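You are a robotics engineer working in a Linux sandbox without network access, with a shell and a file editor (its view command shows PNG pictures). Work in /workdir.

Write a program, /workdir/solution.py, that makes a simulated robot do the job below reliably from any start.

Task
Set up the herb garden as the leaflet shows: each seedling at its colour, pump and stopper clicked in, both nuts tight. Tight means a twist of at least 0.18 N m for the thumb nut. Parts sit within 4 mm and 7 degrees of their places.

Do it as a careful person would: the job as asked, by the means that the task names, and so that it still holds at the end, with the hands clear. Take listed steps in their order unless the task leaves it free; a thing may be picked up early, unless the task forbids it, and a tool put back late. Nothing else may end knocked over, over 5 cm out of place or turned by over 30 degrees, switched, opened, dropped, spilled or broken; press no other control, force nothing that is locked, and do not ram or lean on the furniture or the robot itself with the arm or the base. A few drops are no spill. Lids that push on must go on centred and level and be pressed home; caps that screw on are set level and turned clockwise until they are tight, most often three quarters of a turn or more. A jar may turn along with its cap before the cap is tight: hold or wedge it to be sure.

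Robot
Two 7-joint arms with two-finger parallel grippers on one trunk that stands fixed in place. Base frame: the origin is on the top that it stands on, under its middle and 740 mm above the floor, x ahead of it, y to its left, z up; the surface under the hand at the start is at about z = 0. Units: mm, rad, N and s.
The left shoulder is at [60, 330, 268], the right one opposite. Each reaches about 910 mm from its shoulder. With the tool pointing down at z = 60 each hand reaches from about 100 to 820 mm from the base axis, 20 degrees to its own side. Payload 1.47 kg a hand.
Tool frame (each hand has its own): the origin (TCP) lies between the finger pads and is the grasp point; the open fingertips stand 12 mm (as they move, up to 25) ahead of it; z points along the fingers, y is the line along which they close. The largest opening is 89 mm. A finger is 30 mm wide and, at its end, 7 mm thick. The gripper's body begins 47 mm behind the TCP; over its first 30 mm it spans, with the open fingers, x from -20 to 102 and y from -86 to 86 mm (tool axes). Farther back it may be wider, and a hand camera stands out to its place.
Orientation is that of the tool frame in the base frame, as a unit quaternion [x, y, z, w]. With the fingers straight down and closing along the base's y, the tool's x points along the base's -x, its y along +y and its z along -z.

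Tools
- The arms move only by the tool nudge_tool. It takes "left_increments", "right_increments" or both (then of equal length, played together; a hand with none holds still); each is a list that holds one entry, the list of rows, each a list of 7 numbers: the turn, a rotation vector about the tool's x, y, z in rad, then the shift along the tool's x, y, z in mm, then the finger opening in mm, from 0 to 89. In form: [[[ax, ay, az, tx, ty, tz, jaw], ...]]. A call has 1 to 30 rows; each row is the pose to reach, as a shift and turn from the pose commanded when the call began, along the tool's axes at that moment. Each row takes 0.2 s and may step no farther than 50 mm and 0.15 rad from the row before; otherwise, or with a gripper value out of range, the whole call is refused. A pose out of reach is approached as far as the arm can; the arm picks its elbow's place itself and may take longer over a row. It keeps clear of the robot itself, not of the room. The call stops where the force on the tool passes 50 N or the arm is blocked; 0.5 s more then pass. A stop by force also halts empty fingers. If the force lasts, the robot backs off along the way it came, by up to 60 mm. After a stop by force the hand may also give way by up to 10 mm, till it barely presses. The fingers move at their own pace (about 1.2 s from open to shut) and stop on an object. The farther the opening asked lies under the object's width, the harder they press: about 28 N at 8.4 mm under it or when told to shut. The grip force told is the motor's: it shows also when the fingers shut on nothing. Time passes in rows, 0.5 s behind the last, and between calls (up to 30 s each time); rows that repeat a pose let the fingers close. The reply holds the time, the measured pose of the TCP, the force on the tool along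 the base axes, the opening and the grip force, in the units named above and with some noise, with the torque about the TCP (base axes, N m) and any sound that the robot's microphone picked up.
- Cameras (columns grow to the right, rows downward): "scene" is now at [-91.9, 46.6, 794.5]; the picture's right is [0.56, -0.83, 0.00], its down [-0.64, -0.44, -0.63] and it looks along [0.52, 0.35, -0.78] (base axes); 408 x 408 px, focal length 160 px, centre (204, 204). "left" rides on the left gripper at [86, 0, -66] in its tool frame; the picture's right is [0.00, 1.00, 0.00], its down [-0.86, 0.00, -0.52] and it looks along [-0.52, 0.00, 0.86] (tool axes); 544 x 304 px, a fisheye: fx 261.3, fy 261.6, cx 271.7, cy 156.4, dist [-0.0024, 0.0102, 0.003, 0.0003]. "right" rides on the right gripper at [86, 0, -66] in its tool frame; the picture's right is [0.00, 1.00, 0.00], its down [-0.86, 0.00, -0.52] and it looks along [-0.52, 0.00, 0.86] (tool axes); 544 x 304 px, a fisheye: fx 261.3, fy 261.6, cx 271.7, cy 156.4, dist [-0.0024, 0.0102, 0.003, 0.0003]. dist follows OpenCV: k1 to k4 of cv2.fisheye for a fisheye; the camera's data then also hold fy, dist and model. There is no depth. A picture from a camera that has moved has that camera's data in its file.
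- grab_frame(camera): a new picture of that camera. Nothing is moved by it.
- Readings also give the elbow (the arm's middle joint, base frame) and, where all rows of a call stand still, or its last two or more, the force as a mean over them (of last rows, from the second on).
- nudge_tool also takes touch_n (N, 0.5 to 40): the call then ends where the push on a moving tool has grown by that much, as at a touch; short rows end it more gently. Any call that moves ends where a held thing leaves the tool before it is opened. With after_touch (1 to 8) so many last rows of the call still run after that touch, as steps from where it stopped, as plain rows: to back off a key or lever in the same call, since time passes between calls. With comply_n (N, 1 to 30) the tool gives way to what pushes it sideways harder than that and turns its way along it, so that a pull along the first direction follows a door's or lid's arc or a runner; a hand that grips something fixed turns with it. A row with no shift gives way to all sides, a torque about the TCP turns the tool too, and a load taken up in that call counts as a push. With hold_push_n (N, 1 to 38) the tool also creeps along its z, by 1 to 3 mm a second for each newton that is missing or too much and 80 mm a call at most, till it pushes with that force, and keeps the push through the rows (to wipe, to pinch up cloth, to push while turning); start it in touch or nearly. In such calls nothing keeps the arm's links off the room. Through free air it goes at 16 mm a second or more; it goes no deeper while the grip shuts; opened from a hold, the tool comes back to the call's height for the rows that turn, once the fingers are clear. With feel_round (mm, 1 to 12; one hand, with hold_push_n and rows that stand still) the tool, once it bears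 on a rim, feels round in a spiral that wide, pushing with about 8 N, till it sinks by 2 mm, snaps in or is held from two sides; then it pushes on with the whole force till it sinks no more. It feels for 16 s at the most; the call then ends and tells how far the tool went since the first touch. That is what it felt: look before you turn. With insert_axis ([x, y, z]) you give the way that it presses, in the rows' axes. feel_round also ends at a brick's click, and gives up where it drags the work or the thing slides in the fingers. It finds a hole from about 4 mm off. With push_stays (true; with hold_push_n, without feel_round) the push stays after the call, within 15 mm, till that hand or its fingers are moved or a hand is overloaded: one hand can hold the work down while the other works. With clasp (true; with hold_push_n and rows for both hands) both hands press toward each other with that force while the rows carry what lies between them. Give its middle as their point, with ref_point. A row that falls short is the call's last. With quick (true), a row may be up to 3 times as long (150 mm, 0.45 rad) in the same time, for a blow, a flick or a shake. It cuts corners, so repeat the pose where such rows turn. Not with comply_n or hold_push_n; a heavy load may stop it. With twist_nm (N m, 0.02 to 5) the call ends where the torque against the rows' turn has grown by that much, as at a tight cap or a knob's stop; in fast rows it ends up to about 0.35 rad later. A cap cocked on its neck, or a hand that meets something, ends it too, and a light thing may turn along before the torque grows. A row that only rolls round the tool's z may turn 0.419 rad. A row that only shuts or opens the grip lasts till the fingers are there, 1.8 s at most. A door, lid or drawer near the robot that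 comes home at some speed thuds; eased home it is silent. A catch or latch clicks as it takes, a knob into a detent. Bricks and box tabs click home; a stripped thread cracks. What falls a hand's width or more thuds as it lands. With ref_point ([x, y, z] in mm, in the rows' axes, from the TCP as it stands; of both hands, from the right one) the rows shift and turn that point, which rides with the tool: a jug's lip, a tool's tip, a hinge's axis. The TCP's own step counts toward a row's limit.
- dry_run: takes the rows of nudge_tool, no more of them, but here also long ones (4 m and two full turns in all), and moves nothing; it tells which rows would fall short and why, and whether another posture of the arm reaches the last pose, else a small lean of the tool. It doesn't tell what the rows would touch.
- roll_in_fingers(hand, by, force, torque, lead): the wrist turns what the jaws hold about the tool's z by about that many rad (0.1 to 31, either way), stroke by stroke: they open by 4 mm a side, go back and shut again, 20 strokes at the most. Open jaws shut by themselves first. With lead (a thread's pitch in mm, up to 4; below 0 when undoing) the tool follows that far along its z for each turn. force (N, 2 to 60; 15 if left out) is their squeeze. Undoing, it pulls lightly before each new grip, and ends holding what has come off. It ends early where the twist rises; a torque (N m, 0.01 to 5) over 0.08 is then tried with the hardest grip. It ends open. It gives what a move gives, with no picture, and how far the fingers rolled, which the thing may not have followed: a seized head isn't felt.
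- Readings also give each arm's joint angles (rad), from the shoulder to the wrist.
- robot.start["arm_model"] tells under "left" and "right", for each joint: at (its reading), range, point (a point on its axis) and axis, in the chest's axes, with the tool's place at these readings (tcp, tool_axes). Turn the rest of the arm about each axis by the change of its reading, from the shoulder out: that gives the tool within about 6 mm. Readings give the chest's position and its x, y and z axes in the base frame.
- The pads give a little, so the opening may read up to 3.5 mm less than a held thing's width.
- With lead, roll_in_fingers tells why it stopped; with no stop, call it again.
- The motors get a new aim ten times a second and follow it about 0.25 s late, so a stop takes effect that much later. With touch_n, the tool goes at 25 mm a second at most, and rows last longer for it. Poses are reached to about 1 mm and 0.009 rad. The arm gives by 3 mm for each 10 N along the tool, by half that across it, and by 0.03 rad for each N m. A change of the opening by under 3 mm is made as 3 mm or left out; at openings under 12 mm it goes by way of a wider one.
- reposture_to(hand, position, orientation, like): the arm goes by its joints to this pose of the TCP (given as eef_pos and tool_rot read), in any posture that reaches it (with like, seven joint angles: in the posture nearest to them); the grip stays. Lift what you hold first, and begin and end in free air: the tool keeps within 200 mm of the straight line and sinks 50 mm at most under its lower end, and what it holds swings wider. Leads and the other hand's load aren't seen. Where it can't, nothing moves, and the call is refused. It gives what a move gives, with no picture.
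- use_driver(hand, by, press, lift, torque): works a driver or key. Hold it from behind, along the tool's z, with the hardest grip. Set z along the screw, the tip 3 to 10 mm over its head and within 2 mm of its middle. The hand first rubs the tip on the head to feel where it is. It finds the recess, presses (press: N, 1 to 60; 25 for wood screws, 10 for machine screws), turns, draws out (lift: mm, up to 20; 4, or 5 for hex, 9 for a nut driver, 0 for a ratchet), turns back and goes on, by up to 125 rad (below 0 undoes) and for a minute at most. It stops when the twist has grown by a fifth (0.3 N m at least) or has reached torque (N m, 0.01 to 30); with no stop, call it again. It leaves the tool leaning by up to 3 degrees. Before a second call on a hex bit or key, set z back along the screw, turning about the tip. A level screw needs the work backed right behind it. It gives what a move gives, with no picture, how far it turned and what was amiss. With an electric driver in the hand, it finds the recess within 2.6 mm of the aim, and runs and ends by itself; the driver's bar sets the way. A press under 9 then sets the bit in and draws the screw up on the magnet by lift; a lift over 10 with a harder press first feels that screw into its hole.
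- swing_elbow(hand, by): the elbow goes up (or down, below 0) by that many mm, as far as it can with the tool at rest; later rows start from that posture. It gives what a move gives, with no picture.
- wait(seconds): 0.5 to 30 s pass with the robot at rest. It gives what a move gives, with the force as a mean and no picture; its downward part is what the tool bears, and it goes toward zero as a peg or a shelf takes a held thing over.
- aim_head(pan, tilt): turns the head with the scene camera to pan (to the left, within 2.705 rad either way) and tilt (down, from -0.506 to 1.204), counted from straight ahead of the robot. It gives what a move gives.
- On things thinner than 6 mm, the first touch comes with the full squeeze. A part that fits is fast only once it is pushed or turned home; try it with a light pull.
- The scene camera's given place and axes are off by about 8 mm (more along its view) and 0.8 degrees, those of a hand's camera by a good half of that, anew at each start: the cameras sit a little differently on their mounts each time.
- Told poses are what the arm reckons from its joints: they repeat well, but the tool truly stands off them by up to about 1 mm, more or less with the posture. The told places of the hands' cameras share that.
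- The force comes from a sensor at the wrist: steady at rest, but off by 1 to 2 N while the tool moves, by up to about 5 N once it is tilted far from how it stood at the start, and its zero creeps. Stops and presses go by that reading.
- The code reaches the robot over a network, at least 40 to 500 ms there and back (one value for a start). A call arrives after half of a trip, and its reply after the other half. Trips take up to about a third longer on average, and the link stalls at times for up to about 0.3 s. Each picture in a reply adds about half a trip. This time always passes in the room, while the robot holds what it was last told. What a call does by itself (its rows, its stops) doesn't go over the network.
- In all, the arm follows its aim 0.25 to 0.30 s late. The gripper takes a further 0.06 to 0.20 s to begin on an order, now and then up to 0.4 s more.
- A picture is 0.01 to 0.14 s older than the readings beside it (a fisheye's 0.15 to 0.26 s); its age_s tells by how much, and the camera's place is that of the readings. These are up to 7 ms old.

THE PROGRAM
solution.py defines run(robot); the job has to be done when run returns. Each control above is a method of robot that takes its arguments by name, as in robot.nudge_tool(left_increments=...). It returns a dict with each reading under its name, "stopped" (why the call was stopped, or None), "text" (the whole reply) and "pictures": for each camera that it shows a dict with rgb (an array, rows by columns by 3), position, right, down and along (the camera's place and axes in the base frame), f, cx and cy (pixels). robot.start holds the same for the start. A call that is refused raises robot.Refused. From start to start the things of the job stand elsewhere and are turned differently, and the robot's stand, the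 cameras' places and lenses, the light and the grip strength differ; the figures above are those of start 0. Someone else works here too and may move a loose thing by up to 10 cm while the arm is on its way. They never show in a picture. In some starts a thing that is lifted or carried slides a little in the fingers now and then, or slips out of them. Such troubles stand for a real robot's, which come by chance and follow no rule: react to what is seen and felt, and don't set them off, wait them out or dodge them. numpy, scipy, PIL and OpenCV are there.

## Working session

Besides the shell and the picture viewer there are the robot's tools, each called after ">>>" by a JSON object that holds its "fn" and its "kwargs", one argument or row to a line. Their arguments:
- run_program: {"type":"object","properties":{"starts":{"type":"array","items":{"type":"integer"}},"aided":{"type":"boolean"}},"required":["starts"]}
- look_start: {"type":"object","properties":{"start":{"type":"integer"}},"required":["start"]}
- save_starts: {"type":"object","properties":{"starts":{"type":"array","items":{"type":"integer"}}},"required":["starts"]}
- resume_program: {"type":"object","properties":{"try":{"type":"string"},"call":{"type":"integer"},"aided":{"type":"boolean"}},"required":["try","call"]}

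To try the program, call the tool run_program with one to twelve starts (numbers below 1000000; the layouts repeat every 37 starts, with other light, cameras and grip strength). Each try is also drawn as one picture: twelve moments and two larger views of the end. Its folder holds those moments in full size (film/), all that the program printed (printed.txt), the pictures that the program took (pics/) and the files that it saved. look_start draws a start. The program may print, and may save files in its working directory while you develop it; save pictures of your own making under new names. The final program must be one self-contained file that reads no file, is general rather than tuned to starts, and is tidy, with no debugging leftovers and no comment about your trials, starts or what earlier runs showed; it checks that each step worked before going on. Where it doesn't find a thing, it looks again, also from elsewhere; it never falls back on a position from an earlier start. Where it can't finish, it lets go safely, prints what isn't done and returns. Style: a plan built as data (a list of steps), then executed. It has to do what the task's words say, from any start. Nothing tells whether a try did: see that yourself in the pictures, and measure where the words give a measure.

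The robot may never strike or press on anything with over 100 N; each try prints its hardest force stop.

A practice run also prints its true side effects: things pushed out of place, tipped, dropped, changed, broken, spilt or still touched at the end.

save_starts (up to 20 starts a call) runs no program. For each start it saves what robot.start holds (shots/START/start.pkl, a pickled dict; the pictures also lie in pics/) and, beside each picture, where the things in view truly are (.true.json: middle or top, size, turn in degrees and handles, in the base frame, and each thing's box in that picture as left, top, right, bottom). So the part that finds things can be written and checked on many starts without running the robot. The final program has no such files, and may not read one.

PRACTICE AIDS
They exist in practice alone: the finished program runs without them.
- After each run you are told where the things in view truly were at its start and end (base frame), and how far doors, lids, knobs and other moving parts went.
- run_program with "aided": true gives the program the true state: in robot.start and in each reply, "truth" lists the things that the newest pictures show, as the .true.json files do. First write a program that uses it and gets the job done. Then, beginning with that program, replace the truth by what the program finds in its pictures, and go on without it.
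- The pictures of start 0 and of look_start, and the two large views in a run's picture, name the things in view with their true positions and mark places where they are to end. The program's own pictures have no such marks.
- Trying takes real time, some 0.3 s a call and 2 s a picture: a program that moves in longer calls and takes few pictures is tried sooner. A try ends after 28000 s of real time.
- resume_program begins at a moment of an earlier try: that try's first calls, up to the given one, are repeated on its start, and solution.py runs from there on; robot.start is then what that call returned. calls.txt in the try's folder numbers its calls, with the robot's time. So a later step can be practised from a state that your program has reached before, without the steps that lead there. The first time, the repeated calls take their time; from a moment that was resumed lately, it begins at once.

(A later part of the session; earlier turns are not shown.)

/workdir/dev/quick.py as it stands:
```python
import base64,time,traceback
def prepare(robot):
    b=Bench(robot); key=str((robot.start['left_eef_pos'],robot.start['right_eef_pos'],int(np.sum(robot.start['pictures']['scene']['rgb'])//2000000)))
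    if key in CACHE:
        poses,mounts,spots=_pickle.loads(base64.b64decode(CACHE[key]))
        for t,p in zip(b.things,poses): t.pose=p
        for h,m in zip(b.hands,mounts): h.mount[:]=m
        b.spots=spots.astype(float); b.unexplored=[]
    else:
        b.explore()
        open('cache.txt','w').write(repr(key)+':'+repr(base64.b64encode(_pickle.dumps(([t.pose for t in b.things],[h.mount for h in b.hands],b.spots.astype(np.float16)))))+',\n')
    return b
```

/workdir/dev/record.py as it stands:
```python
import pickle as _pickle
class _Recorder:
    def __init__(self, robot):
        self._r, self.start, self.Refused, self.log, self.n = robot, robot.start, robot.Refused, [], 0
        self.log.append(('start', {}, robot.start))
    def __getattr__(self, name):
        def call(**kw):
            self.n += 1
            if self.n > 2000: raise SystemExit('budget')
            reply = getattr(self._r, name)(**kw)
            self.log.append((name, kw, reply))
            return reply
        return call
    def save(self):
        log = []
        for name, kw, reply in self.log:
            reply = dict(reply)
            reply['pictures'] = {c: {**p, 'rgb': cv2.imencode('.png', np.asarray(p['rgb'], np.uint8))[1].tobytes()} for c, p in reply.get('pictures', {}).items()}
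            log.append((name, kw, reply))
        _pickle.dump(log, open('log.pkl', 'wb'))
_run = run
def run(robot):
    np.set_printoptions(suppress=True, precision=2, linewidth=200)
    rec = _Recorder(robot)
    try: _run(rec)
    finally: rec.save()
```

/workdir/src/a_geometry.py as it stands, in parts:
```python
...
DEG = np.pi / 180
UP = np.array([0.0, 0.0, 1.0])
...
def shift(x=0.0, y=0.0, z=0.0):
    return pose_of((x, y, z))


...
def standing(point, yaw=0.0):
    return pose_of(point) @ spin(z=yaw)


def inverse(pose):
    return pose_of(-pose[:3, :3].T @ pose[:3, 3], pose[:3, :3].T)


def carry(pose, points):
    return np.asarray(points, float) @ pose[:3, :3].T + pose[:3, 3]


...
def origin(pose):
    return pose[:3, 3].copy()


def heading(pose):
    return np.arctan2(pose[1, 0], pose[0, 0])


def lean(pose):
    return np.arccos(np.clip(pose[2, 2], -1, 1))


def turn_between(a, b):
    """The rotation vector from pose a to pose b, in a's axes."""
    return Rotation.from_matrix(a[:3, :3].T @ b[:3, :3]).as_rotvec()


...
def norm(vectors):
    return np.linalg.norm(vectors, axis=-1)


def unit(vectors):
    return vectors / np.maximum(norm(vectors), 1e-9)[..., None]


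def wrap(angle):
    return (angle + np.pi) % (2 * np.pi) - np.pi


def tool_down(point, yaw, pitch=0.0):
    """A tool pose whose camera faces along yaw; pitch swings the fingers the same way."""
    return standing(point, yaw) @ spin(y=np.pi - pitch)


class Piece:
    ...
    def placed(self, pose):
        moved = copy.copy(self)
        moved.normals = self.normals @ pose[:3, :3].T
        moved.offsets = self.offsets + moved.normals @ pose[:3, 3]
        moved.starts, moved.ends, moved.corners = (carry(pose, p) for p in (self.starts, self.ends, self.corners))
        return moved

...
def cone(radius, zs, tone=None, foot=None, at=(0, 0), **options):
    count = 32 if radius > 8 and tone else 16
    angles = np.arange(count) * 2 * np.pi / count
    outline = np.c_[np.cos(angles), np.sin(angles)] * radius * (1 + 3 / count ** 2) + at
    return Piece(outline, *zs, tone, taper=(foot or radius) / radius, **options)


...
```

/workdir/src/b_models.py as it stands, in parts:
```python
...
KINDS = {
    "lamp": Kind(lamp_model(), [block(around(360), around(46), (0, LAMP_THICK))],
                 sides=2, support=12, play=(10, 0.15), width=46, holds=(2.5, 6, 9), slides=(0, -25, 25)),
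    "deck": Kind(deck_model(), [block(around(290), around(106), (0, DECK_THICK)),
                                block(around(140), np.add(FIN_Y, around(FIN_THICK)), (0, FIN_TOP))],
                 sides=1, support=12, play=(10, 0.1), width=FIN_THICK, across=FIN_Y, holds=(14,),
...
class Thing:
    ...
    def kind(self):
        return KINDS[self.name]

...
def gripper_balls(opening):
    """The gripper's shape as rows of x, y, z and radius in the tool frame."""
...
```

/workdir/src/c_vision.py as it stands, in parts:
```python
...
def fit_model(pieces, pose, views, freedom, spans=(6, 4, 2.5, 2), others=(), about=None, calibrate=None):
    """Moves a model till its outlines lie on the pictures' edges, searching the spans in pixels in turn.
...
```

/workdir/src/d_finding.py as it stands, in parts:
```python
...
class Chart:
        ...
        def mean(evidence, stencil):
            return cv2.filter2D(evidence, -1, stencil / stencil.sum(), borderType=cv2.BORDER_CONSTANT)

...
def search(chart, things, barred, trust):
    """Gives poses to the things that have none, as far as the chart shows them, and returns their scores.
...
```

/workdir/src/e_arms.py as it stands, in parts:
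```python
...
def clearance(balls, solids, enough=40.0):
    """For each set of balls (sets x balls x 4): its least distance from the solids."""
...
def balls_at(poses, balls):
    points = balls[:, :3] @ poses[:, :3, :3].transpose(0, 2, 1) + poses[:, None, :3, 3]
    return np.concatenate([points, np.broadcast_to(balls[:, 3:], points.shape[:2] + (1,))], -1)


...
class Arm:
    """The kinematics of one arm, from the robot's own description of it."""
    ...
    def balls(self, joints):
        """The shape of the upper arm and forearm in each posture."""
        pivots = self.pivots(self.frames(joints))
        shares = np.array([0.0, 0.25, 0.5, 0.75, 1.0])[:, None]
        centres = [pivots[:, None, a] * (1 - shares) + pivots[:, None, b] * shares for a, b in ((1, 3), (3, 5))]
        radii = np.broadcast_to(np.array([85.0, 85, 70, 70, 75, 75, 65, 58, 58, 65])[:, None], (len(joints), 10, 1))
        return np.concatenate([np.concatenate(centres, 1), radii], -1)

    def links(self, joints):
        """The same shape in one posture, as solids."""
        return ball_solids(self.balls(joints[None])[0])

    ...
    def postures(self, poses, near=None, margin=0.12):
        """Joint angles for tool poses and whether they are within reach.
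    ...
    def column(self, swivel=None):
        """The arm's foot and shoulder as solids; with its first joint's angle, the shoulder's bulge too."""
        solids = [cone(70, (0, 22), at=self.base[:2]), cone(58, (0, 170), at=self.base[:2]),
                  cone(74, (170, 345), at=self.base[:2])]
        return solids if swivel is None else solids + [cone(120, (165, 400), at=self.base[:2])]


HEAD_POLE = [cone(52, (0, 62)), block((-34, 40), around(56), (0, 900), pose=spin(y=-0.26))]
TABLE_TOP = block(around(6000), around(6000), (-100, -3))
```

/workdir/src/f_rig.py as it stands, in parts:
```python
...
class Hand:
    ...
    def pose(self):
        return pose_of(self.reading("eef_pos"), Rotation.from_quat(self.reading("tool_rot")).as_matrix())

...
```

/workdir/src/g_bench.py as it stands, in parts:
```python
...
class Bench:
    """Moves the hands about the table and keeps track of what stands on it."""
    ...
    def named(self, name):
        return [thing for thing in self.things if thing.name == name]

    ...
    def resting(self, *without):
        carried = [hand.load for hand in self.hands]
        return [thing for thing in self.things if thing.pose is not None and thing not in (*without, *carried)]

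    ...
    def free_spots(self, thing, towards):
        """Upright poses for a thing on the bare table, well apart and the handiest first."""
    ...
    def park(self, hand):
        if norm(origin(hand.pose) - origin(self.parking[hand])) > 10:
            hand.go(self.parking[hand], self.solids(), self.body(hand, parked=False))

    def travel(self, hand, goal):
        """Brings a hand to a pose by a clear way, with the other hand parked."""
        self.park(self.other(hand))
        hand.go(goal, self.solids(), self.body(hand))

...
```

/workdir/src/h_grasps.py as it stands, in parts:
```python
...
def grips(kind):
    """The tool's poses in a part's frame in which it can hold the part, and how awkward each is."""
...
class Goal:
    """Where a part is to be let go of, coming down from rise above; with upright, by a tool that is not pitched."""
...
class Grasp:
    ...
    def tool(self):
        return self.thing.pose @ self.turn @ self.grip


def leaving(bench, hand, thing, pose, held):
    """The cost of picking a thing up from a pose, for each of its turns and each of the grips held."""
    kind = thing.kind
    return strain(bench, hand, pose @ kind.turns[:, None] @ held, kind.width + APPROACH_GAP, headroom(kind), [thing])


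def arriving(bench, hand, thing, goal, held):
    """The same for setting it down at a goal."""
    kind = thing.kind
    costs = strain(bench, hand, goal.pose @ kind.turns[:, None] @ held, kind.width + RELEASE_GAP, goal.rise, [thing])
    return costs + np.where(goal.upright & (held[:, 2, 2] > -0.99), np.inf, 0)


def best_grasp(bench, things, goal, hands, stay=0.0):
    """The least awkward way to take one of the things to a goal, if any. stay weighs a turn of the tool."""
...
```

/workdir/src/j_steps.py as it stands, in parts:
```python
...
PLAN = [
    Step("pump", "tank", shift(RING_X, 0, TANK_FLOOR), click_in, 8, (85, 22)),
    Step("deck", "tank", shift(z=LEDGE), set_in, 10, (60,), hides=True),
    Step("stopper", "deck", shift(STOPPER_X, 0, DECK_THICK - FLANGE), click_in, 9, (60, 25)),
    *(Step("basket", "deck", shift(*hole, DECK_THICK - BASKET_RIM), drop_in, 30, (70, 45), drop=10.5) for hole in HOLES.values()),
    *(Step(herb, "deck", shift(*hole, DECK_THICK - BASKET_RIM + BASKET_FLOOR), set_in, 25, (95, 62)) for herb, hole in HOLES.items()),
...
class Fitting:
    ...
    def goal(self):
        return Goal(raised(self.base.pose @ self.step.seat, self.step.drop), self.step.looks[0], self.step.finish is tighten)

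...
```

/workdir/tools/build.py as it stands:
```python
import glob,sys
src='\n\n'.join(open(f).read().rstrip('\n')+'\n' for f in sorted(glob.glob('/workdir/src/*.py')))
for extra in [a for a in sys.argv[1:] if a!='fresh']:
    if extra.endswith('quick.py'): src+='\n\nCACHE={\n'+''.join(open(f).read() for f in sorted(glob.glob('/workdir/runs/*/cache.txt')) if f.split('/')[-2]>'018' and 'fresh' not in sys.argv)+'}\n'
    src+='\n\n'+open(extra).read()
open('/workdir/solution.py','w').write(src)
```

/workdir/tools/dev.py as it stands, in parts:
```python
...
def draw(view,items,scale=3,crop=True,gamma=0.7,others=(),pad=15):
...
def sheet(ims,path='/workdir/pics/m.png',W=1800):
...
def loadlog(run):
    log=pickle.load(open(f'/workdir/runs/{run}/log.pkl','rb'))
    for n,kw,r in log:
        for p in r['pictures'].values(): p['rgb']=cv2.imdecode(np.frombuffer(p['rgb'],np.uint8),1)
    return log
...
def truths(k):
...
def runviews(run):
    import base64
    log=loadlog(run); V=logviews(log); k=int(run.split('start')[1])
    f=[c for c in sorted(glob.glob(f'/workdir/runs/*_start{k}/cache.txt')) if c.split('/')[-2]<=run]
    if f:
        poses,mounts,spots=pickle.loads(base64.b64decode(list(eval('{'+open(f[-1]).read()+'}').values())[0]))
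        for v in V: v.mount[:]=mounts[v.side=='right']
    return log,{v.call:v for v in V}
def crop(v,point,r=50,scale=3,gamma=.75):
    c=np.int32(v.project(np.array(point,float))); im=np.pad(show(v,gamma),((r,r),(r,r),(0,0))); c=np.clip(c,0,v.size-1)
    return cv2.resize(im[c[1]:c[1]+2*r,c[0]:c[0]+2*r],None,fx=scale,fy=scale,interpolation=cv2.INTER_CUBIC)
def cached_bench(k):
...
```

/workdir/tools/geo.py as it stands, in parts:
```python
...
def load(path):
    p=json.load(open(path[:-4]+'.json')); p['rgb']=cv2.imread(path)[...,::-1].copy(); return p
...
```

View /workdir/pics/m.png

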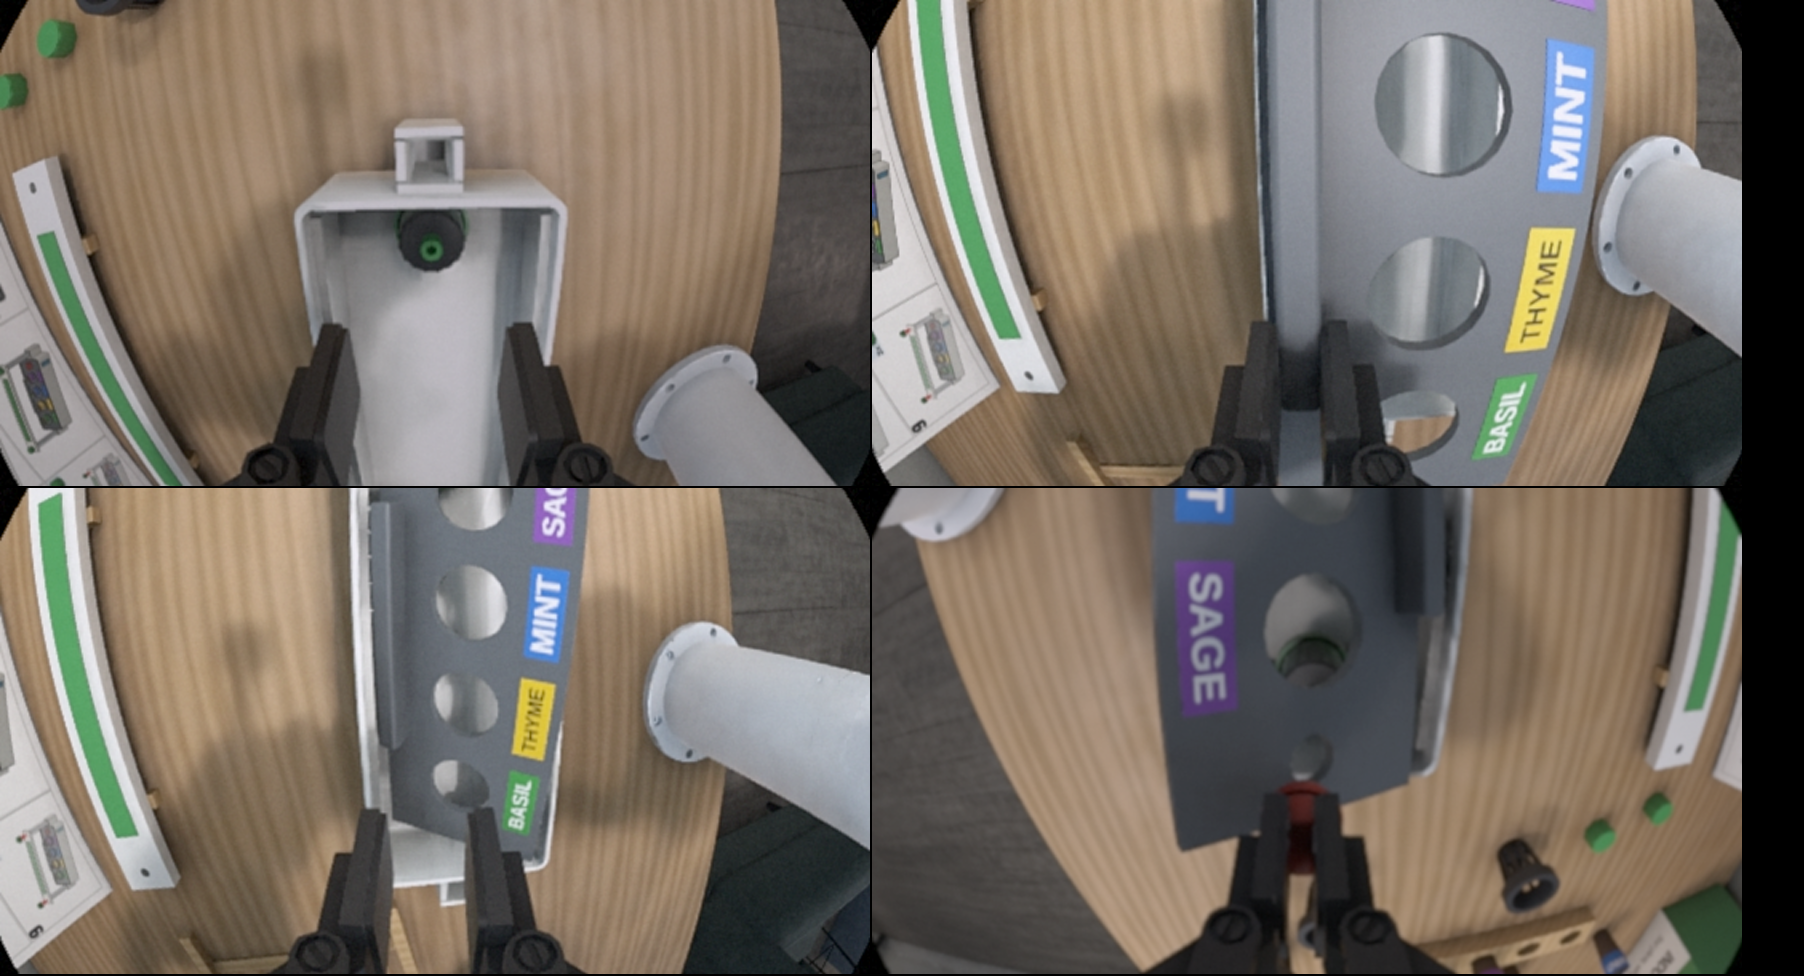

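```bash
cd /workdir && cat > /tmp/g2.py <<'E'
exec(open('/workdir/tools/dev.py').read())
D=pickle.load(open('/tmp/D.pkl','rb')); out,qr,ql=pickle.load(open('runs/019_start18/guard.pkl','rb')); st=loadlog('019_start18')[0][2]; R,L=Arm(st,'right'),Arm(st,'left')
for k,c,a in((0,(60,330,0),0),(1,(0,0,0),1),(2,(60,-330,0),2)):
    S=[d for d in D if d[0]==k and (k or 'other' in d[3])]
    P=np.array([d[1] for d in S]); z=P[:,2,3]
    q,_=R.postures(P)
    body=HEAD_POLE+L.column(ql[0])+L.links(ql)
    g=np.array([balls_at(p[None],gripper_balls(round(d[2])))[0] for p,d in zip(P,S)]); lk=R.balls(q)[:,3:]
    cg,cl=clearance(g,body+R.column(),200.),clearance(lk,body,200.)+12
    m=np.minimum(cg,cl); print(k,len(m),np.percentile(m,[0,10,25,50,75,90,100]).round(), 'by links',(cl<cg).mean().round(2))
    for lo in range(30,380,70):
        s=(z>=lo)&(z<lo+70)
        if s.any(): print('  z',lo,np.percentile(m[s],[0,25,50,75,100]).round())
    if k==0:
        up=P[:,2,2]<-.999; loc=np.array([carry(inverse(p),np.array(c)+(0,0,p[2,3])) for p in P]); an=np.arctan2(np.abs(loc[:,1]),loc[:,0])/DEG; r=norm(loc[:,:2]); br=np.arctan2(P[:,1,3]-330,P[:,0,3]-60)/DEG
        for i in np.flatnonzero(up)[np.argsort(z[up])][::2]: print('   z%4.0f br%4.0f an%4.0f r%4.0f w%2.0f cg%4.0f cl%4.0f'%(z[i],br[i],an[i],r[i],S[i][2],cg[i],cl[i]))
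E
python3 /tmp/g2.py
```

```text
0 164 [-79. -50. -37. -15.   3.  13.  36.] by links 0.01
  z 30 [-50. -28. -21.  -1.  19.]
  z 100 [-67. -49. -38. -18.  16.]
  z 170 [-79. -39.  -5.   7.  36.]
  z 240 [-62. -35. -14.  -2.  24.]
  z 310 [-25. -13.  -4.   6.  19.]
   z  35 br -10 an 147 r 178 w50 cg   3 cl  15
   z  42 br -35 an 110 r 156 w20 cg -22 cl  26
   z  54 br -18 an 118 r 173 w20 cg  -6 cl  19
   z  63 br -49 an 124 r 143 w20 cg -37 cl  25
   z  66 br -12 an  13 r 179 w20 cg  -9 cl  18
   z  71 br -36 an 145 r 156 w20 cg -19 cl  27
   z  73 br -18 an  58 r 174 w20 cg  -7 cl  20
   z  84 br -45 an  45 r 155 w20 cg -25 cl  34
   z  93 br -50 an  11 r 177 w50 cg -25 cl  57
   z  96 br -46 an  43 r 155 w50 cg -27 cl  34
   z 100 br -20 an 168 r 173 w50 cg  -8 cl  20
   z 109 br -19 an  40 r 173 w50 cg -20 cl  20
   z 116 br -44 an  30 r 158 w20 cg -47 cl  36
   z 117 br -42 an 103 r 159 w20 cg -17 cl  35
   z 122 br -39 an  28 r 162 w50 cg -50 cl  36
   z 124 br -47 an  11 r 174 w50 cg -55 cl  52
   z 134 br -67 an  64 r 139 w50 cg -41 cl  37
   z 137 br -75 an  22 r 159 w50 cg -62 cl  60
   z 144 br -38 an  38 r 163 w20 cg -31 cl  35
   z 149 br -43 an   3 r 192 w50 cg -39 cl  66
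   z 157 br -33 an  18 r 177 w50 cg -48 cl  42
   z 162 br -33 an 152 r 173 w50 cg  -5 cl  38
   z 163 br -76 an 107 r 142 w50 cg -45 cl  43
   z 166 br -64 an 168 r 139 w20 cg -41 cl  35
   z 172 br -44 an   9 r 193 w50 cg -39 cl  67
   z 178 br -13 an  80 r 215 w20 cg  36 cl  48
   z 193 br -23 an 130 r 201 w50 cg  20 cl  46
   z 195 br -24 an  24 r 239 w50 cg  16 cl  80
   z 198 br -71 an   4 r 178 w50 cg -52 cl  77
   z 201 br -49 an  42 r 174 w20 cg -16 cl  54
   z 217 br -76 an 152 r 131 w20 cg -46 cl  33
   z 224 br -27 an 140 r 189 w50 cg  11 cl  41
   z 228 br -38 an  35 r 179 w50 cg -24 cl  48
   z 229 br -27 an  92 r 211 w50 cg  19 cl  59
   z 231 br -49 an 175 r 173 w20 cg  -5 cl  52
   z 234 br -30 an 124 r 208 w50 cg  28 cl  61
   z 238 br -58 an  15 r 158 w20 cg -69 cl  47
   z 241 br -84 an 162 r 121 w50 cg -59 cl  35
   z 249 br -60 an  77 r 158 w50 cg -32 cl  49
   z 252 br -29 an 117 r 178 w50 cg  -4 cl  45
   z 259 br -58 an 131 r 171 w20 cg  -8 cl  59
   z 260 br -80 an 170 r 147 w20 cg -32 cl  54
   z 261 br -52 an  12 r 221 w50 cg -10 cl  98
   z 267 br -33 an 162 r 185 w20 cg   6 cl  61
   z 272 br -79 an  70 r 167 w20 cg -11 cl  69
   z 278 br -38 an 172 r 184 w50 cg   5 cl  72
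   z 288 br -75 an  38 r 159 w50 cg -34 cl  82
   z 295 br -51 an 102 r 204 w20 cg  24 cl  88
   z 297 br -47 an  38 r 211 w20 cg   7 cl  91
   z 310 br -23 an 178 r 184 w50 cg   5 cl  76
   z 316 br -51 an 135 r 182 w50 cg   8 cl 102
   z 320 br -84 an  53 r 159 w50 cg -21 cl 101
   z 331 br -70 an   5 r 186 w20 cg  -4 cl 125
   z 336 br -36 an 107 r 204 w50 cg  16 cl 108
   z 337 br -33 an 143 r 159 w50 cg  -8 cl  86
   z 349 br -45 an 174 r 135 w50 cg  -4 cl  76
   z 356 br -84 an 101 r 156 w50 cg -15 cl 116
   z 367 br -63 an  10 r 170 w50 cg   2 cl 130
   z 372 br -80 an  68 r 150 w20 cg  -5 cl 114
   z 377 br -83 an 109 r 147 w50 cg -13 cl 110
1 52 [-18.  -7.   0.   6.  11.  16.  43.] by links 0.0
  z 30 [-14.   0.   5.  11.  43.]
  z 100 [-11.  -2.   2.   8.  21.]
  z 170 [-18.   8.   9.  12.  17.]
  z 240 [ 6.  8. 11. 13. 16.]
  z 310 [2. 2. 2. 2. 2.]
2 43 [-33. -26. -17.  -7.   3.  21.  58.] by links 0.0
  z 30 [-3.  3. 12. 24. 58.]
  z 100 [-15.  -6.   4.  13.  21.]
  z 170 [-28. -11.  -6.  -4.  26.]
  z 240 [-33. -23. -18.  -8.  -3.]
  z 310 [-29. -20. -17. -14.  -7.]
```

```bash
cd /workdir && cat > /tmp/g3.py <<'E'
exec(open('/workdir/tools/dev.py').read())
from scipy.optimize import minimize, differential_evolution
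D=pickle.load(open('/tmp/D.pkl','rb')); out,qr,ql=pickle.load(open('runs/019_start18/guard.pkl','rb')); st=loadlog('019_start18')[0][2]; R,L=Arm(st,'right'),Arm(st,'left')
S=[d for d in D if d[0]==0 and 'other' in d[3]]
P=np.array([d[1] for d in S]); q,_=R.postures(P)
g=np.concatenate([np.array([balls_at(p[None],gripper_balls(round(d[2])))[0] for p,d in zip(P,S)]),R.balls(q)[:,3:]-[0,0,0,12]],1)
print(L.axes[1],L.sense,R.axes[1],R.sense,L.low,L.high)
G=g[...,:3]-(60,330,0); rad=g[...,3]
def cyl(x,y,r,z0,z1): return (np.maximum(np.hypot(G[...,0]-x,G[...,1]-y)-r,np.maximum(z0-G[...,2],G[...,2]-z1))-rad).min(1)
def model(p): return np.minimum(np.minimum(cyl(0,0,p[0],0,700),cyl(p[1],p[2],p[3],p[4],p[5])),cyl(0,0,p[6],0,p[7]))
def loss(p): m=model(p); return np.mean(np.where(m>0,3*m,-m))
r=differential_evolution(loss,[(50,110),(0,120),(-30,30),(40,120),(120,260),(330,520),(50,110),(100,500)],seed=1,maxiter=40,popsize=8,tol=1e-3)
m=model(r.x); print(r.x.round(),r.fun,np.percentile(m,[0,10,25,50,75,90,100]).round())
for i in np.argsort(-m)[:8]: print(origin(P[i])-(60,330,0),lean(P[i])/DEG,m[i].round())
E
python3 /tmp/g3.py
```

```text
[0. 1. 0.] -1.0 [-0.  1.  0.] 1.0 [-3.05 -2.02 -3.05 -0.05 -3.05 -1.66 -3.05] [3.05 2.06 3.05 3.16 3.05 3.11 3.05]
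[ 66.  55.  -5.  81. 259. 413.  56. 396.] 12.915037269721655 [-32. -17. -12.  -6.   0.   7.  29.]
[ 127.33 -159.39  294.58] 179.99999914622634 29.0
[209.79 -47.03 178.48] 180.0 24.0
[199.38 -99.88 223.82] 144.34181460908607 22.0
[ 165.68 -120.73  204.3 ] 154.35105543701005 21.0
[  32.76 -163.75  271.65] 179.99999914622634 19.0
[  41.27 -161.82  336.33] 180.0 17.0
[ 152.98 -119.3   180.42] 141.7810077984856 17.0
[ 180.52 -103.32  234.33] 180.0 17.0
```

```bash
cd /workdir && cat >> /tmp/g3.py <<'E'
def model(p): return np.minimum(cyl(0,0,p[0],0,700),cyl(p[1],p[2],p[3],p[4],p[5]))
def loss(p): m=model(p); return np.mean(np.where(m>3,25*(m-3),3-m))
r=differential_evolution(loss,[(50,110),(0,120),(-30,30),(40,130),(120,300),(330,520)],seed=1,maxiter=60,popsize=8,tol=1e-3)
m=model(r.x); print(r.x.round(),r.fun,np.percentile(m,[0,10,25,50,75,90,100]).round())
z=P[:,2,3]
for lo in range(30,380,70):
    s=(z>=lo)&(z<lo+70); print('  z',lo,np.percentile(m[s],[0,25,50,75,100]).round())
# sphere models
def sph(c,r): return (norm(G-c)-rad-r).min(1)
def model(p): return np.minimum(np.minimum(cyl(0,0,p[0],0,700),sph(p[1:4],p[4])),sph(p[5:8],p[8]))
r=differential_evolution(loss,[(50,110),(0,120),(-30,30),(220,340),(40,130),(0,120),(-30,30),(300,460),(40,130)],seed=1,maxiter=60,popsize=8,tol=1e-3)
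m=model(r.x); print(r.x.round(),r.fun,np.percentile(m,[0,10,25,50,75,90,100]).round())
for lo in range(30,380,70):
    s=(z>=lo)&(z<lo+70); print('  z',lo,np.percentile(m[s],[0,25,50,75,100]).round())
E
python3 /tmp/g3.py | tail -12
```

```text
[ 62.  68. -21.  79. 257. 440.] 24.78762830926015 [-47. -32. -25. -20. -11.  -3.  11.]
  z 30 [-47. -33. -23. -17.  -1.]
  z 100 [-37. -25. -21. -13.   3.]
  z 170 [-38. -26. -20. -14.   9.]
  z 240 [-30. -22. -19.  -8.  11.]
  z 310 [-32. -23. -16.  -7.   4.]
[ 75. 100. -25. 246.  51.  57. -29. 368.  81.] 23.447069748541708 [-40. -31. -26. -21. -12.  -3.  10.]
  z 30 [-31. -26. -24. -21.  -1.]
  z 100 [-31. -28. -25. -18.  -6.]
  z 170 [-40. -25. -15.  -6.   5.]
  z 240 [-38. -27. -21. -16.  10.]
  z 310 [-35. -23. -13.  -6.   3.]
```

```bash
cd /workdir && cat > dev/exp8.py <<'E'
def run(robot):
    b=Bench(robot); L,R=b.hands
    b.park(R); b.travel(L,tool_down((400,0,420),-0.77+np.pi))
    print(R.joints,L.joints)
    rng=np.random.default_rng(0); out=[]; S=L.pose
    for i in range(200):
        c=np.array([60,-330.,0]); a=rng.uniform(-0.1,1.5)
        z=rng.uniform(30,380); d=np.array([np.cos(a),np.sin(a),0])
        yaw=-0.77+np.pi+rng.uniform(-2.4,2.4); pitch=rng.choice([0,0,rng.uniform(-.7,.7)])
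        P0=tool_down(c+d*260+z*UP,yaw,pitch); P1=tool_down(c+d*40+z*UP,yaw,pitch)
        P00=shift(0,30,30)@P0
        w=float(rng.choice([20,50]))
        rows=[[*turn_between(S,P),*carry(inverse(S),origin(P)),w] for P in (P00,P0,P1)]
        try: r=robot.dry_run(left_increments=[np.round(rows,4).tolist()])
        except robot.Refused as e: print(e); continue
        out.append((0,P0,P1,w,r['text']))
    _pickle.dump((out,R.joints,L.joints),open('guard.pkl','wb'))
E
python3 tools/build.py dev/notes.py dev/quick.py dev/exp8.py dev/record.py
```

```text
(no output)
```

>>> {"fn": "run_program", "kwargs": {
  "starts": [18],
  "aided": true
}}

```text
start 18: the program ran to its end; ended at 33 s after 206 calls; force stops 0; side effects: none; picture: runs/020_start18/film.png
truly, at the start (base frame, mm): herb garden tank middle [261.0, 274.0, 35.0], turned 100.0 degrees; planting deck middle [362.0, 560.0, 26.0], turned -5.0 degrees; net basket middle [204.0, -230.0, 26.0], turned -118.0 degrees; basil seedling middle [357.0, -214.0, 43.0], turned -82.0 degrees; net basket middle [354.0, -15.0, 26.0], turned -132.0 degrees; thyme seedling middle [246.0, -137.0, 47.0], turned -92.0 degrees; net basket middle [513.0, -43.0, 26.0], turned -85.0 degrees; mint seedling middle [419.0, -231.0, 43.0], turned -133.0 degrees; net basket middle [615.0, -107.0, 26.0], turned -72.0 degrees; sage seedling middle [300.0, -139.0, 47.0], turned -92.0 degrees; lamp post middle [356.0, 680.0, 115.0], turned -98.0 degrees; lamp post middle [419.0, 671.0, 115.0], turned -98.0 degrees; grow lamp middle [430.0, 179.0, 22.0], turned -90.0 degrees; water pump middle [95.0, 60.0, 17.0], turned 145.0 degrees; thumb nut middle [330.0, 52.0, 10.0], turned -112.0 degrees; thumb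 nut middle [424.0, -46.0, 10.0], turned -31.0 degrees
truly, at the end (base frame, mm): herb garden tank middle [261.0, 274.0, 35.0], turned 100.0 degrees; planting deck middle [362.0, 560.0, 26.0], turned -5.0 degrees; net basket middle [204.0, -230.0, 26.0], turned -118.0 degrees; basil seedling middle [357.0, -214.0, 43.0], turned -82.0 degrees; net basket middle [354.0, -15.0, 26.0], turned -132.0 degrees; thyme seedling middle [246.0, -137.0, 47.0], turned -92.0 degrees; net basket middle [513.0, -43.0, 26.0], turned -85.0 degrees; mint seedling middle [419.0, -231.0, 43.0], turned -133.0 degrees; net basket middle [615.0, -107.0, 26.0], turned -72.0 degrees; sage seedling middle [300.0, -139.0, 47.0], turned -92.0 degrees; lamp post middle [356.0, 680.0, 115.0], turned -98.0 degrees; lamp post middle [419.0, 671.0, 115.0], turned -98.0 degrees; grow lamp middle [430.0, 179.0, 22.0], turned -90.0 degrees; water pump middle [95.0, 60.0, 17.0], turned 145.0 degrees; thumb nut middle [330.0, 52.0, 10.0], turned -112.0 degrees; thumb nut middle [424.0, -46.0, 10.0], turned -31.0 degrees
[-1.56 -0.1  -0.01  1.35 -0.    1.89  0.  ] [ 0.85  0.04 -0.09  1.44  0.01  1.66 -0.  ]
```

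```bash
cd /workdir && cat > /tmp/g4.py <<'E'
exec(open('/workdir/tools/dev.py').read())
import re
for run,side in (('019_start18','right'),('020_start18','left')):
    out,qr,ql=pickle.load(open(f'runs/{run}/guard.pkl','rb')); st=loadlog(run)[0][2]; A=Arm(st,side); sg=1 if side=='right' else -1
    S=[]
    for k,P0,P1,w,t in out:
        m=re.search(r"fall short: row 3 \(row 3: (.*?); short by ([\d.]+) mm and ([\d.]+) rad",t)
        if m and 'other' in m.group(1) and k<5: S.append((shift(*unit(origin(P0)-origin(P1))*float(m.group(2)))@P1,w))
    P=np.array([d[0] for d in S]); q,_=A.postures(P)
    g=np.concatenate([np.array([balls_at(p[None],gripper_balls(round(d[1])))[0] for p,d in zip(P,S)]),A.balls(q)[:,3:]-[0,0,0,12]],1)
    G=(g[...,:3]-(60,330*sg,0))*(1,sg,1); rad=g[...,3]
    def cyl(x,y,r,z0,z1): return (np.maximum(np.hypot(G[...,0]-x,G[...,1]-y)-r,np.maximum(z0-G[...,2],G[...,2]-z1))-rad).min(1)
    for nm,m in (('none',cyl(0,0,74,0,700)),('old',np.minimum(cyl(0,0,74,0,700),cyl(0,0,120,165,400))),('+x',np.minimum(cyl(0,0,74,0,700),cyl(65,-15,82,230,440))),('-x',np.minimum(cyl(0,0,74,0,700),cyl(-65,-15,82,230,440)))):
        print(side,len(m),nm,np.percentile(m,[0,10,25,50,75,90,97,100]).round())
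E
python3 /tmp/g4.py
```

```text
right 164 none [-34. -11.   3.  21.  45.  58.  66.  81.]
right 164 old [-80. -50. -38. -16.   1.  12.  20.  35.]
right 164 +x [-45. -31. -25. -19. -14.  -6.   5.  15.]
right 164 -x [-34. -14.   1.  21.  45.  58.  66.  81.]
left 165 none [-33.  -9.   5.  26.  48.  60.  67.  83.]
left 165 old [-79. -47. -32. -11.   5.  15.  21.  37.]
left 165 +x [-49. -32. -27. -22. -15.  -9.   5.  14.]
left 165 -x [-53.  -9.   4.  25.  48.  60.  67.  83.]
```

```bash
cd /workdir && python3 - <<'E'
import re
s=open('src/e_arms.py').read()
old=s[s.index("        return solids if swivel is None else"):s.index("HEAD_POLE =")]
new='''        if swivel is None:
            return solids
        return solids + [cone(82, (230, 440), at=carry(standing(self.base, self.sense * swivel), (-15, self.sense * 65, 0))[:2])]


'''
s=s.replace(old,new); open('src/e_arms.py','w').write(s)
E
cat > /tmp/l.py <<'E'
exec(open('/workdir/tools/dev.py').read())
def note(*a): pass
b=cached_bench(15)
for st in PLAN[:-3]:
    t=[x for x in b.named(st.part) if x.base is None][0]; t.base=b.named(st.base)[0]; t.pose=t.base.pose@st.seat
lamp=b.named('lamp')[0]; st=PLAN[-3]; goal=Goal(b.named('tank')[0].pose@st.seat,60)
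print(origin(lamp.pose),heading(lamp.pose)/DEG,origin(goal.pose),heading(goal.pose)/DEG)
held,c=grips(lamp.kind); print(len(held))
for h in b.hands:
    print(h.side,np.isfinite(leaving(b,h,lamp,lamp.pose,held)).sum(),np.isfinite(arriving(b,h,lamp,goal,held)).sum())
    l=leaving(b,h,lamp,lamp.pose,held).min(0); print([(held[i][:3,3].round().tolist(),round(l[i],1)) for i in np.argsort(l)[:3]])
print(len(list(b.free_spots(lamp,origin(goal.pose)))),np.sort(b.spots[:,2])[::-1][:30])
print(best_grasp(b,[lamp],goal,b.hands))
E
python3 /tmp/l.py
```

```text
[411.49 169.86  11.91] 89.20065526170632 [302.87 185.81 196.  ] -88.88824632973683
90
left 0 180
[([11.0, 0.0, 27.0], np.float64(inf)), ([9.0, 0.0, 29.0], np.float64(inf)), ([8.0, 0.0, 30.0], np.float64(inf))]
right 0 129
[([11.0, 0.0, 27.0], np.float64(inf)), ([9.0, 0.0, 29.0], np.float64(inf)), ([8.0, 0.0, 30.0], np.float64(inf))]
34 [138.88 135.5  134.75 134.   132.   130.62 129.   128.   128.   128.   128.   128.   128.   128.   128.   127.   126.94 124.56 124.06 124.   124.   123.5  120.06 118.19 117.62 117.62 115.75 113.56
 112.12 112.06]
None
```

View /workdir/runs/018_start15/film.png

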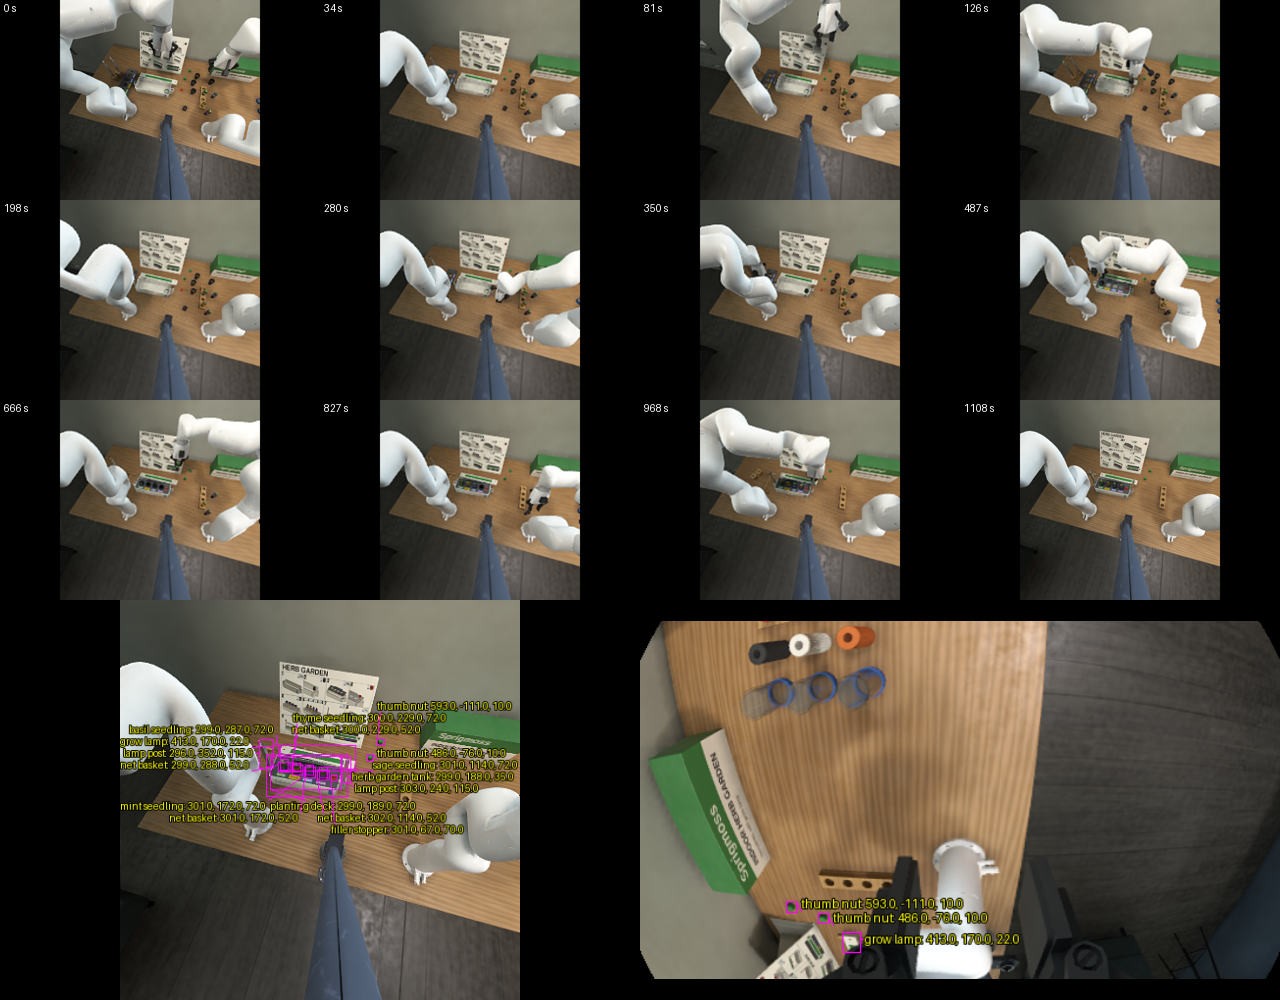

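```bash
cd /workdir && cat >> /tmp/l.py <<'E'
P=(lamp.pose@lamp.kind.turns[:,None]@held).reshape(-1,4,4)
for w in (62,58,54,50):
    B=balls_at(P,gripper_balls(w)); best=None
    cs={t.name+str(i):clearance(B,[p.placed(t.pose) for p in t.kind.hull]) for i,t in enumerate(b.resting(lamp))}
    m=np.min(list(cs.values()),0); i=m.argmax(); print(w,m[i].round(1),held[i%len(held)][:3,3].round(),{k:v[i].round(1) for k,v in cs.items() if v[i]<20})
for k in range(37):
    T={n:P for n,P,t in truths(k)}
    if 'lamp' in T and 'tank' in T: print(k,carry(inverse(T['tank']),origin(T['lamp'])).round()[:2],round(wrap(2*(heading(T['lamp'])-heading(T['tank'])))/2/DEG),end='; ')
E
python3 /tmp/l.py | tail -5
```

```text
62 -0.5 [29.  0. 36.] {'deck0': np.float64(-0.5), 'tank1': np.float64(0.5), 'thyme7': np.float64(15.9), 'basket10': np.float64(14.2)}
58 -0.2 [27.  0. 34.] {'deck0': np.float64(-0.0), 'tank1': np.float64(-0.2), 'thyme7': np.float64(19.9), 'basket10': np.float64(14.1)}
54 -1.0 [27.  0. 34.] {'deck0': np.float64(-1.0), 'tank1': np.float64(-0.8), 'basket10': np.float64(15.2)}
50 -1.7 [31.  0. 37.] {'deck0': np.float64(-1.7), 'tank1': np.float64(1.5), 'thyme7': np.float64(19.5), 'basket10': np.float64(13.1)}
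0 [  17. -263.] -3; 1 [262. -88.] 87; 2 [-40. 151.] 16; 3 [ -87. -173.] -30; 4 [ 214. -151.] 71; 5 [  76. -202.] 29; 6 [ -1. 269.] 6; 7 [ -3. 149.] -6; 8 [ 81. 148.] -14; 9 [  6. 117.] -2; 10 [  23. -139.] -1; 11 [-58. 125.] -5; 12 [ 30. 125.] 5; 13 [-209.  145.] 67; 14 [-257.  161.] 79; 15 [ 17. 109.] -2; 16 [-266.  -11.] -73; 17 [ 27. 126.] 3; 18 [-123. -150.] -10; 19 [ 32. 130.] -7; 20 [-16. 188.] -4; 21 [  7. 162.] -2; 22 [ 321. -116.] -89; 23 [309.  -2.] 81; 24 [-294.    6.] -82; 25 [ 15. 130.] 5; 26 [ 20. 129.] 3; 27 [-12. 174.] 0; 28 [244. -23.] 89; 29 [ 66. 128.] -7; 30 [-20. 185.] -3; 31 [ 21. 153.] -5; 32 [ 48. 185.] 2; 33 [-208. -151.] -46; 34 [ 270. -176.] -76; 35 [ 241. -122.] 63; 36 [ 20. 161.] -11; 
```

```bash
cd /workdir && cat > /tmp/a.py <<'E'
exec(open('/workdir/tools/dev.py').read())
log,V=runviews('018_start10')
ims=[]
for c in (557,603):
    v=V[c]; K=KINDS['nut']; g=grips(K)[0][np.argmin(grips(K)[1])]; P=v.tool@inverse(g)
    for d in ((0,0,0),(4.2,0,-4)):
        ims.append(draw(v,[(K.model,P@shift(*d))],scale=5,pad=18))
for c in (548,571,583,629):
    v=V[c]; t=[x for x in log[c][2]['truth'] if 'nut' in x['name']]; t=min(t,key=lambda x:norm(x['centre']-origin(v.tool))); print(t)
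    ims.append(crop(v,t['centre'],42,5))
sheet(ims)
E
python3 /tmp/a.py
```

```text
{'name': 'thumb nut', 'centre': [469.0, -168.0, 10.0], 'size': [28.0, 28.0, 19.0], 'yaw': -75.0, 'tilt': 0, 'foot_top_z': [0.0, 19.0]}
{'name': 'thumb nut', 'centre': [290.0, 432.0, 225.0], 'size': [28.0, 28.0, 19.0], 'yaw': -34.0, 'tilt': 0, 'foot_top_z': [216.0, 235.0]}
{'name': 'thumb nut', 'centre': [290.0, 432.0, 219.0], 'size': [28.0, 28.0, 19.0], 'yaw': -42.0, 'tilt': 0, 'foot_top_z': [210.0, 229.0]}
{'name': 'thumb nut', 'centre': [262.0, 105.0, 219.0], 'size': [28.0, 28.0, 19.0], 'yaw': -131.0, 'tilt': 0, 'foot_top_z': [210.0, 229.0]}
```

View /workdir/pics/m.png

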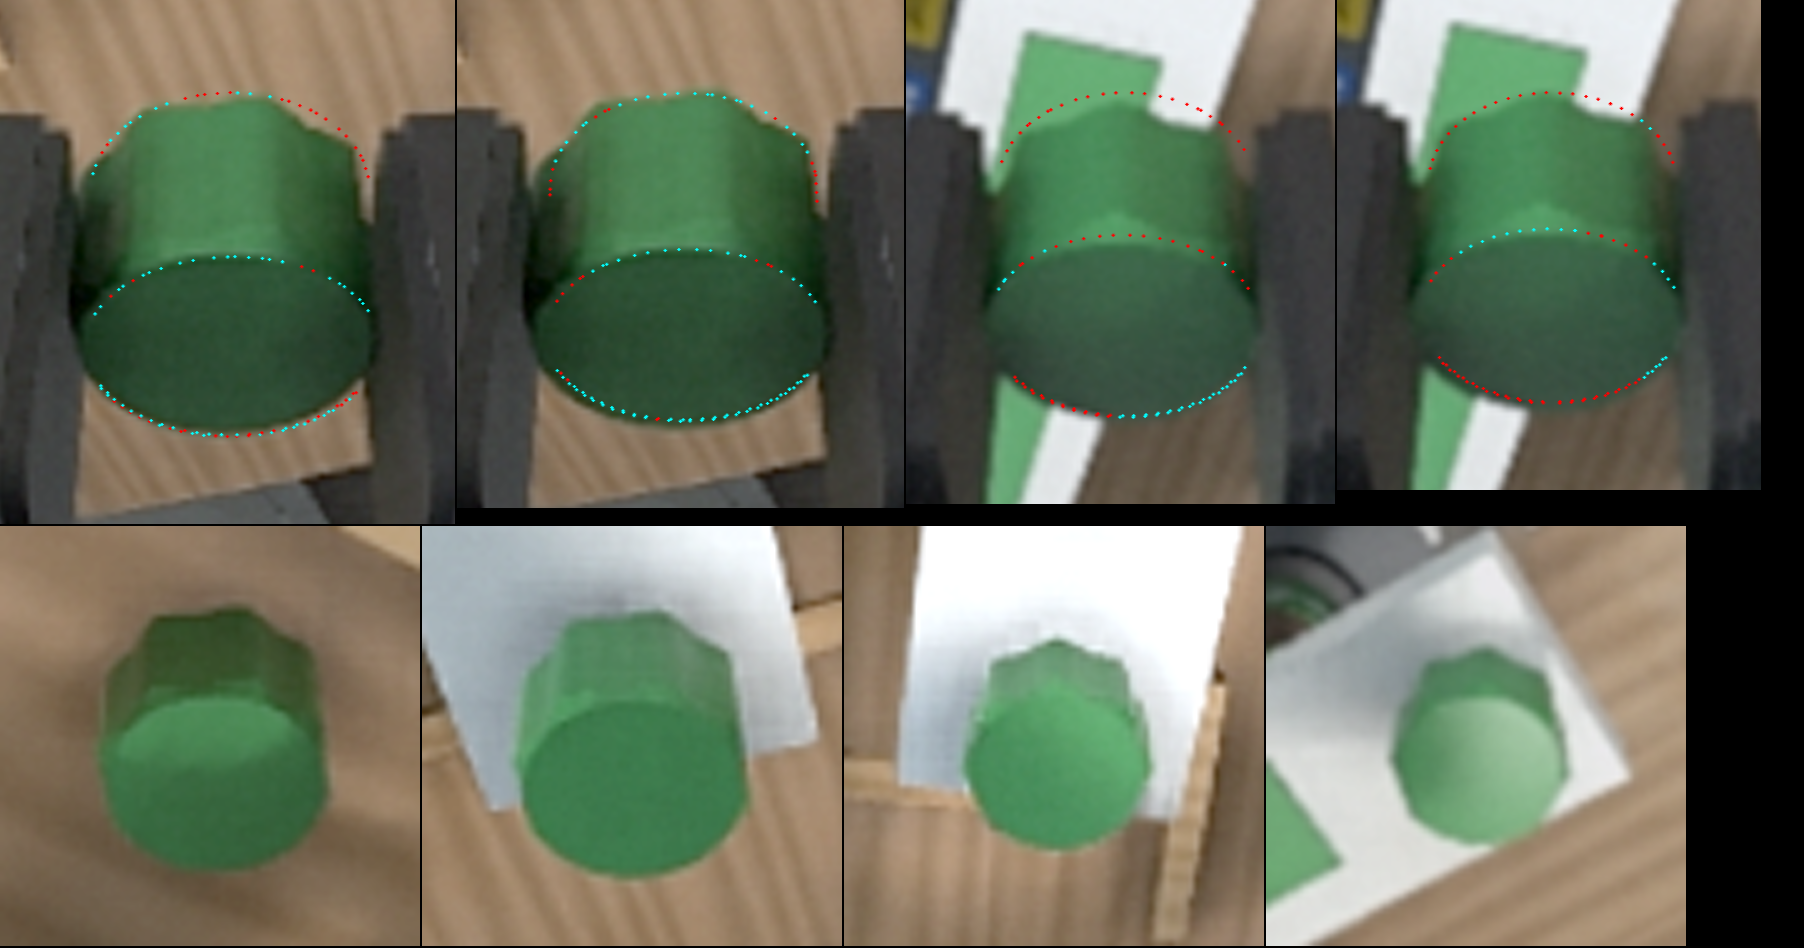

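```bash
cd /workdir && cat > /tmp/a.py <<'E'
exec(open('/workdir/tools/dev.py').read())
log,V=runviews('018_start10')
K=KINDS['nut']; g=grips(K)[0][np.argmin(grips(K)[1])]
S=[]
for c in (557,559,603,605): S.append((V[c],V[c].tool@inverse(g)))
for c in (546,548,569,571,583,593,595,615,617,629):
    t=[x for x in log[c][2]['truth'] if 'nut' in x['name']]; t=min(t,key=lambda x:norm(x['centre']-origin(V[c].tool))); S.append((V[c],standing((*t['centre'][:2],t['foot_top_z'][0]))))
for rt,rb,rf,z0 in ((12.4,12.3,13.2,0),(12.4,12.3,12.4,0),(12.4,12.3,13.2,2),(12.4,12.3,12.8,2),(12.1,12,12.8,2),(12.1,12,12.4,1),(12.4,12.3,13.2,3.5),(12.1,12,13,3)):
    M=[cone(rt,(18.9,19),'green',crisp=True),cone(rb,(z0,18.9),'green',foot=rf)]
    F=[fit_model(M,P,[v],np.array([2,2,0,0,0,0.]),(3,2,2)) for v,P in S]
    dx=[(v.tool[:3,:3].T@(origin(f.pose)-origin(P)))[0] for f,(v,P) in zip(F,S)]
    print(rt,rb,rf,z0,np.array([f.quality for f in F]),np.mean([f.quality for f in F]).round(3),np.mean(dx[:4]).round(2),np.mean(dx[4:]).round(2))
E
python3 /tmp/a.py
```

```text
12.4 12.3 13.2 0 [0.45 0.5  0.4  0.36 0.79 0.72 0.48 0.52 0.46 0.73 0.63 0.25 0.12 0.32] 0.48 -0.13 0.04
12.4 12.3 12.4 0 [0.58 0.56 0.38 0.35 0.77 0.71 0.5  0.53 0.49 0.76 0.71 0.3  0.13 0.35] 0.509 -0.1 -0.09
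12.4 12.3 13.2 2 [0.6  0.56 0.39 0.37 0.81 0.75 0.48 0.54 0.47 0.75 0.67 0.26 0.13 0.32] 0.508 0.15 0.02
12.4 12.3 12.8 2 [0.58 0.57 0.4  0.38 0.81 0.75 0.5  0.54 0.48 0.77 0.69 0.3  0.12 0.33] 0.516 0.33 -0.04
12.1 12 12.8 2 [0.68 0.67 0.38 0.37 0.74 0.67 0.51 0.5  0.49 0.71 0.68 0.34 0.16 0.37] 0.521 0.24 -0.25
12.1 12 12.4 1 [0.72 0.72 0.38 0.36 0.74 0.64 0.54 0.49 0.47 0.72 0.68 0.34 0.17 0.36] 0.523 0.22 -0.22
12.4 12.3 13.2 3.5 [0.53 0.53 0.4  0.39 0.83 0.76 0.51 0.56 0.49 0.76 0.66 0.26 0.12 0.33] 0.508 0.41 0.07
12.1 12 13 3 [0.64 0.62 0.38 0.37 0.75 0.67 0.52 0.5  0.48 0.71 0.66 0.32 0.17 0.35] 0.511 0.23 -0.22
```

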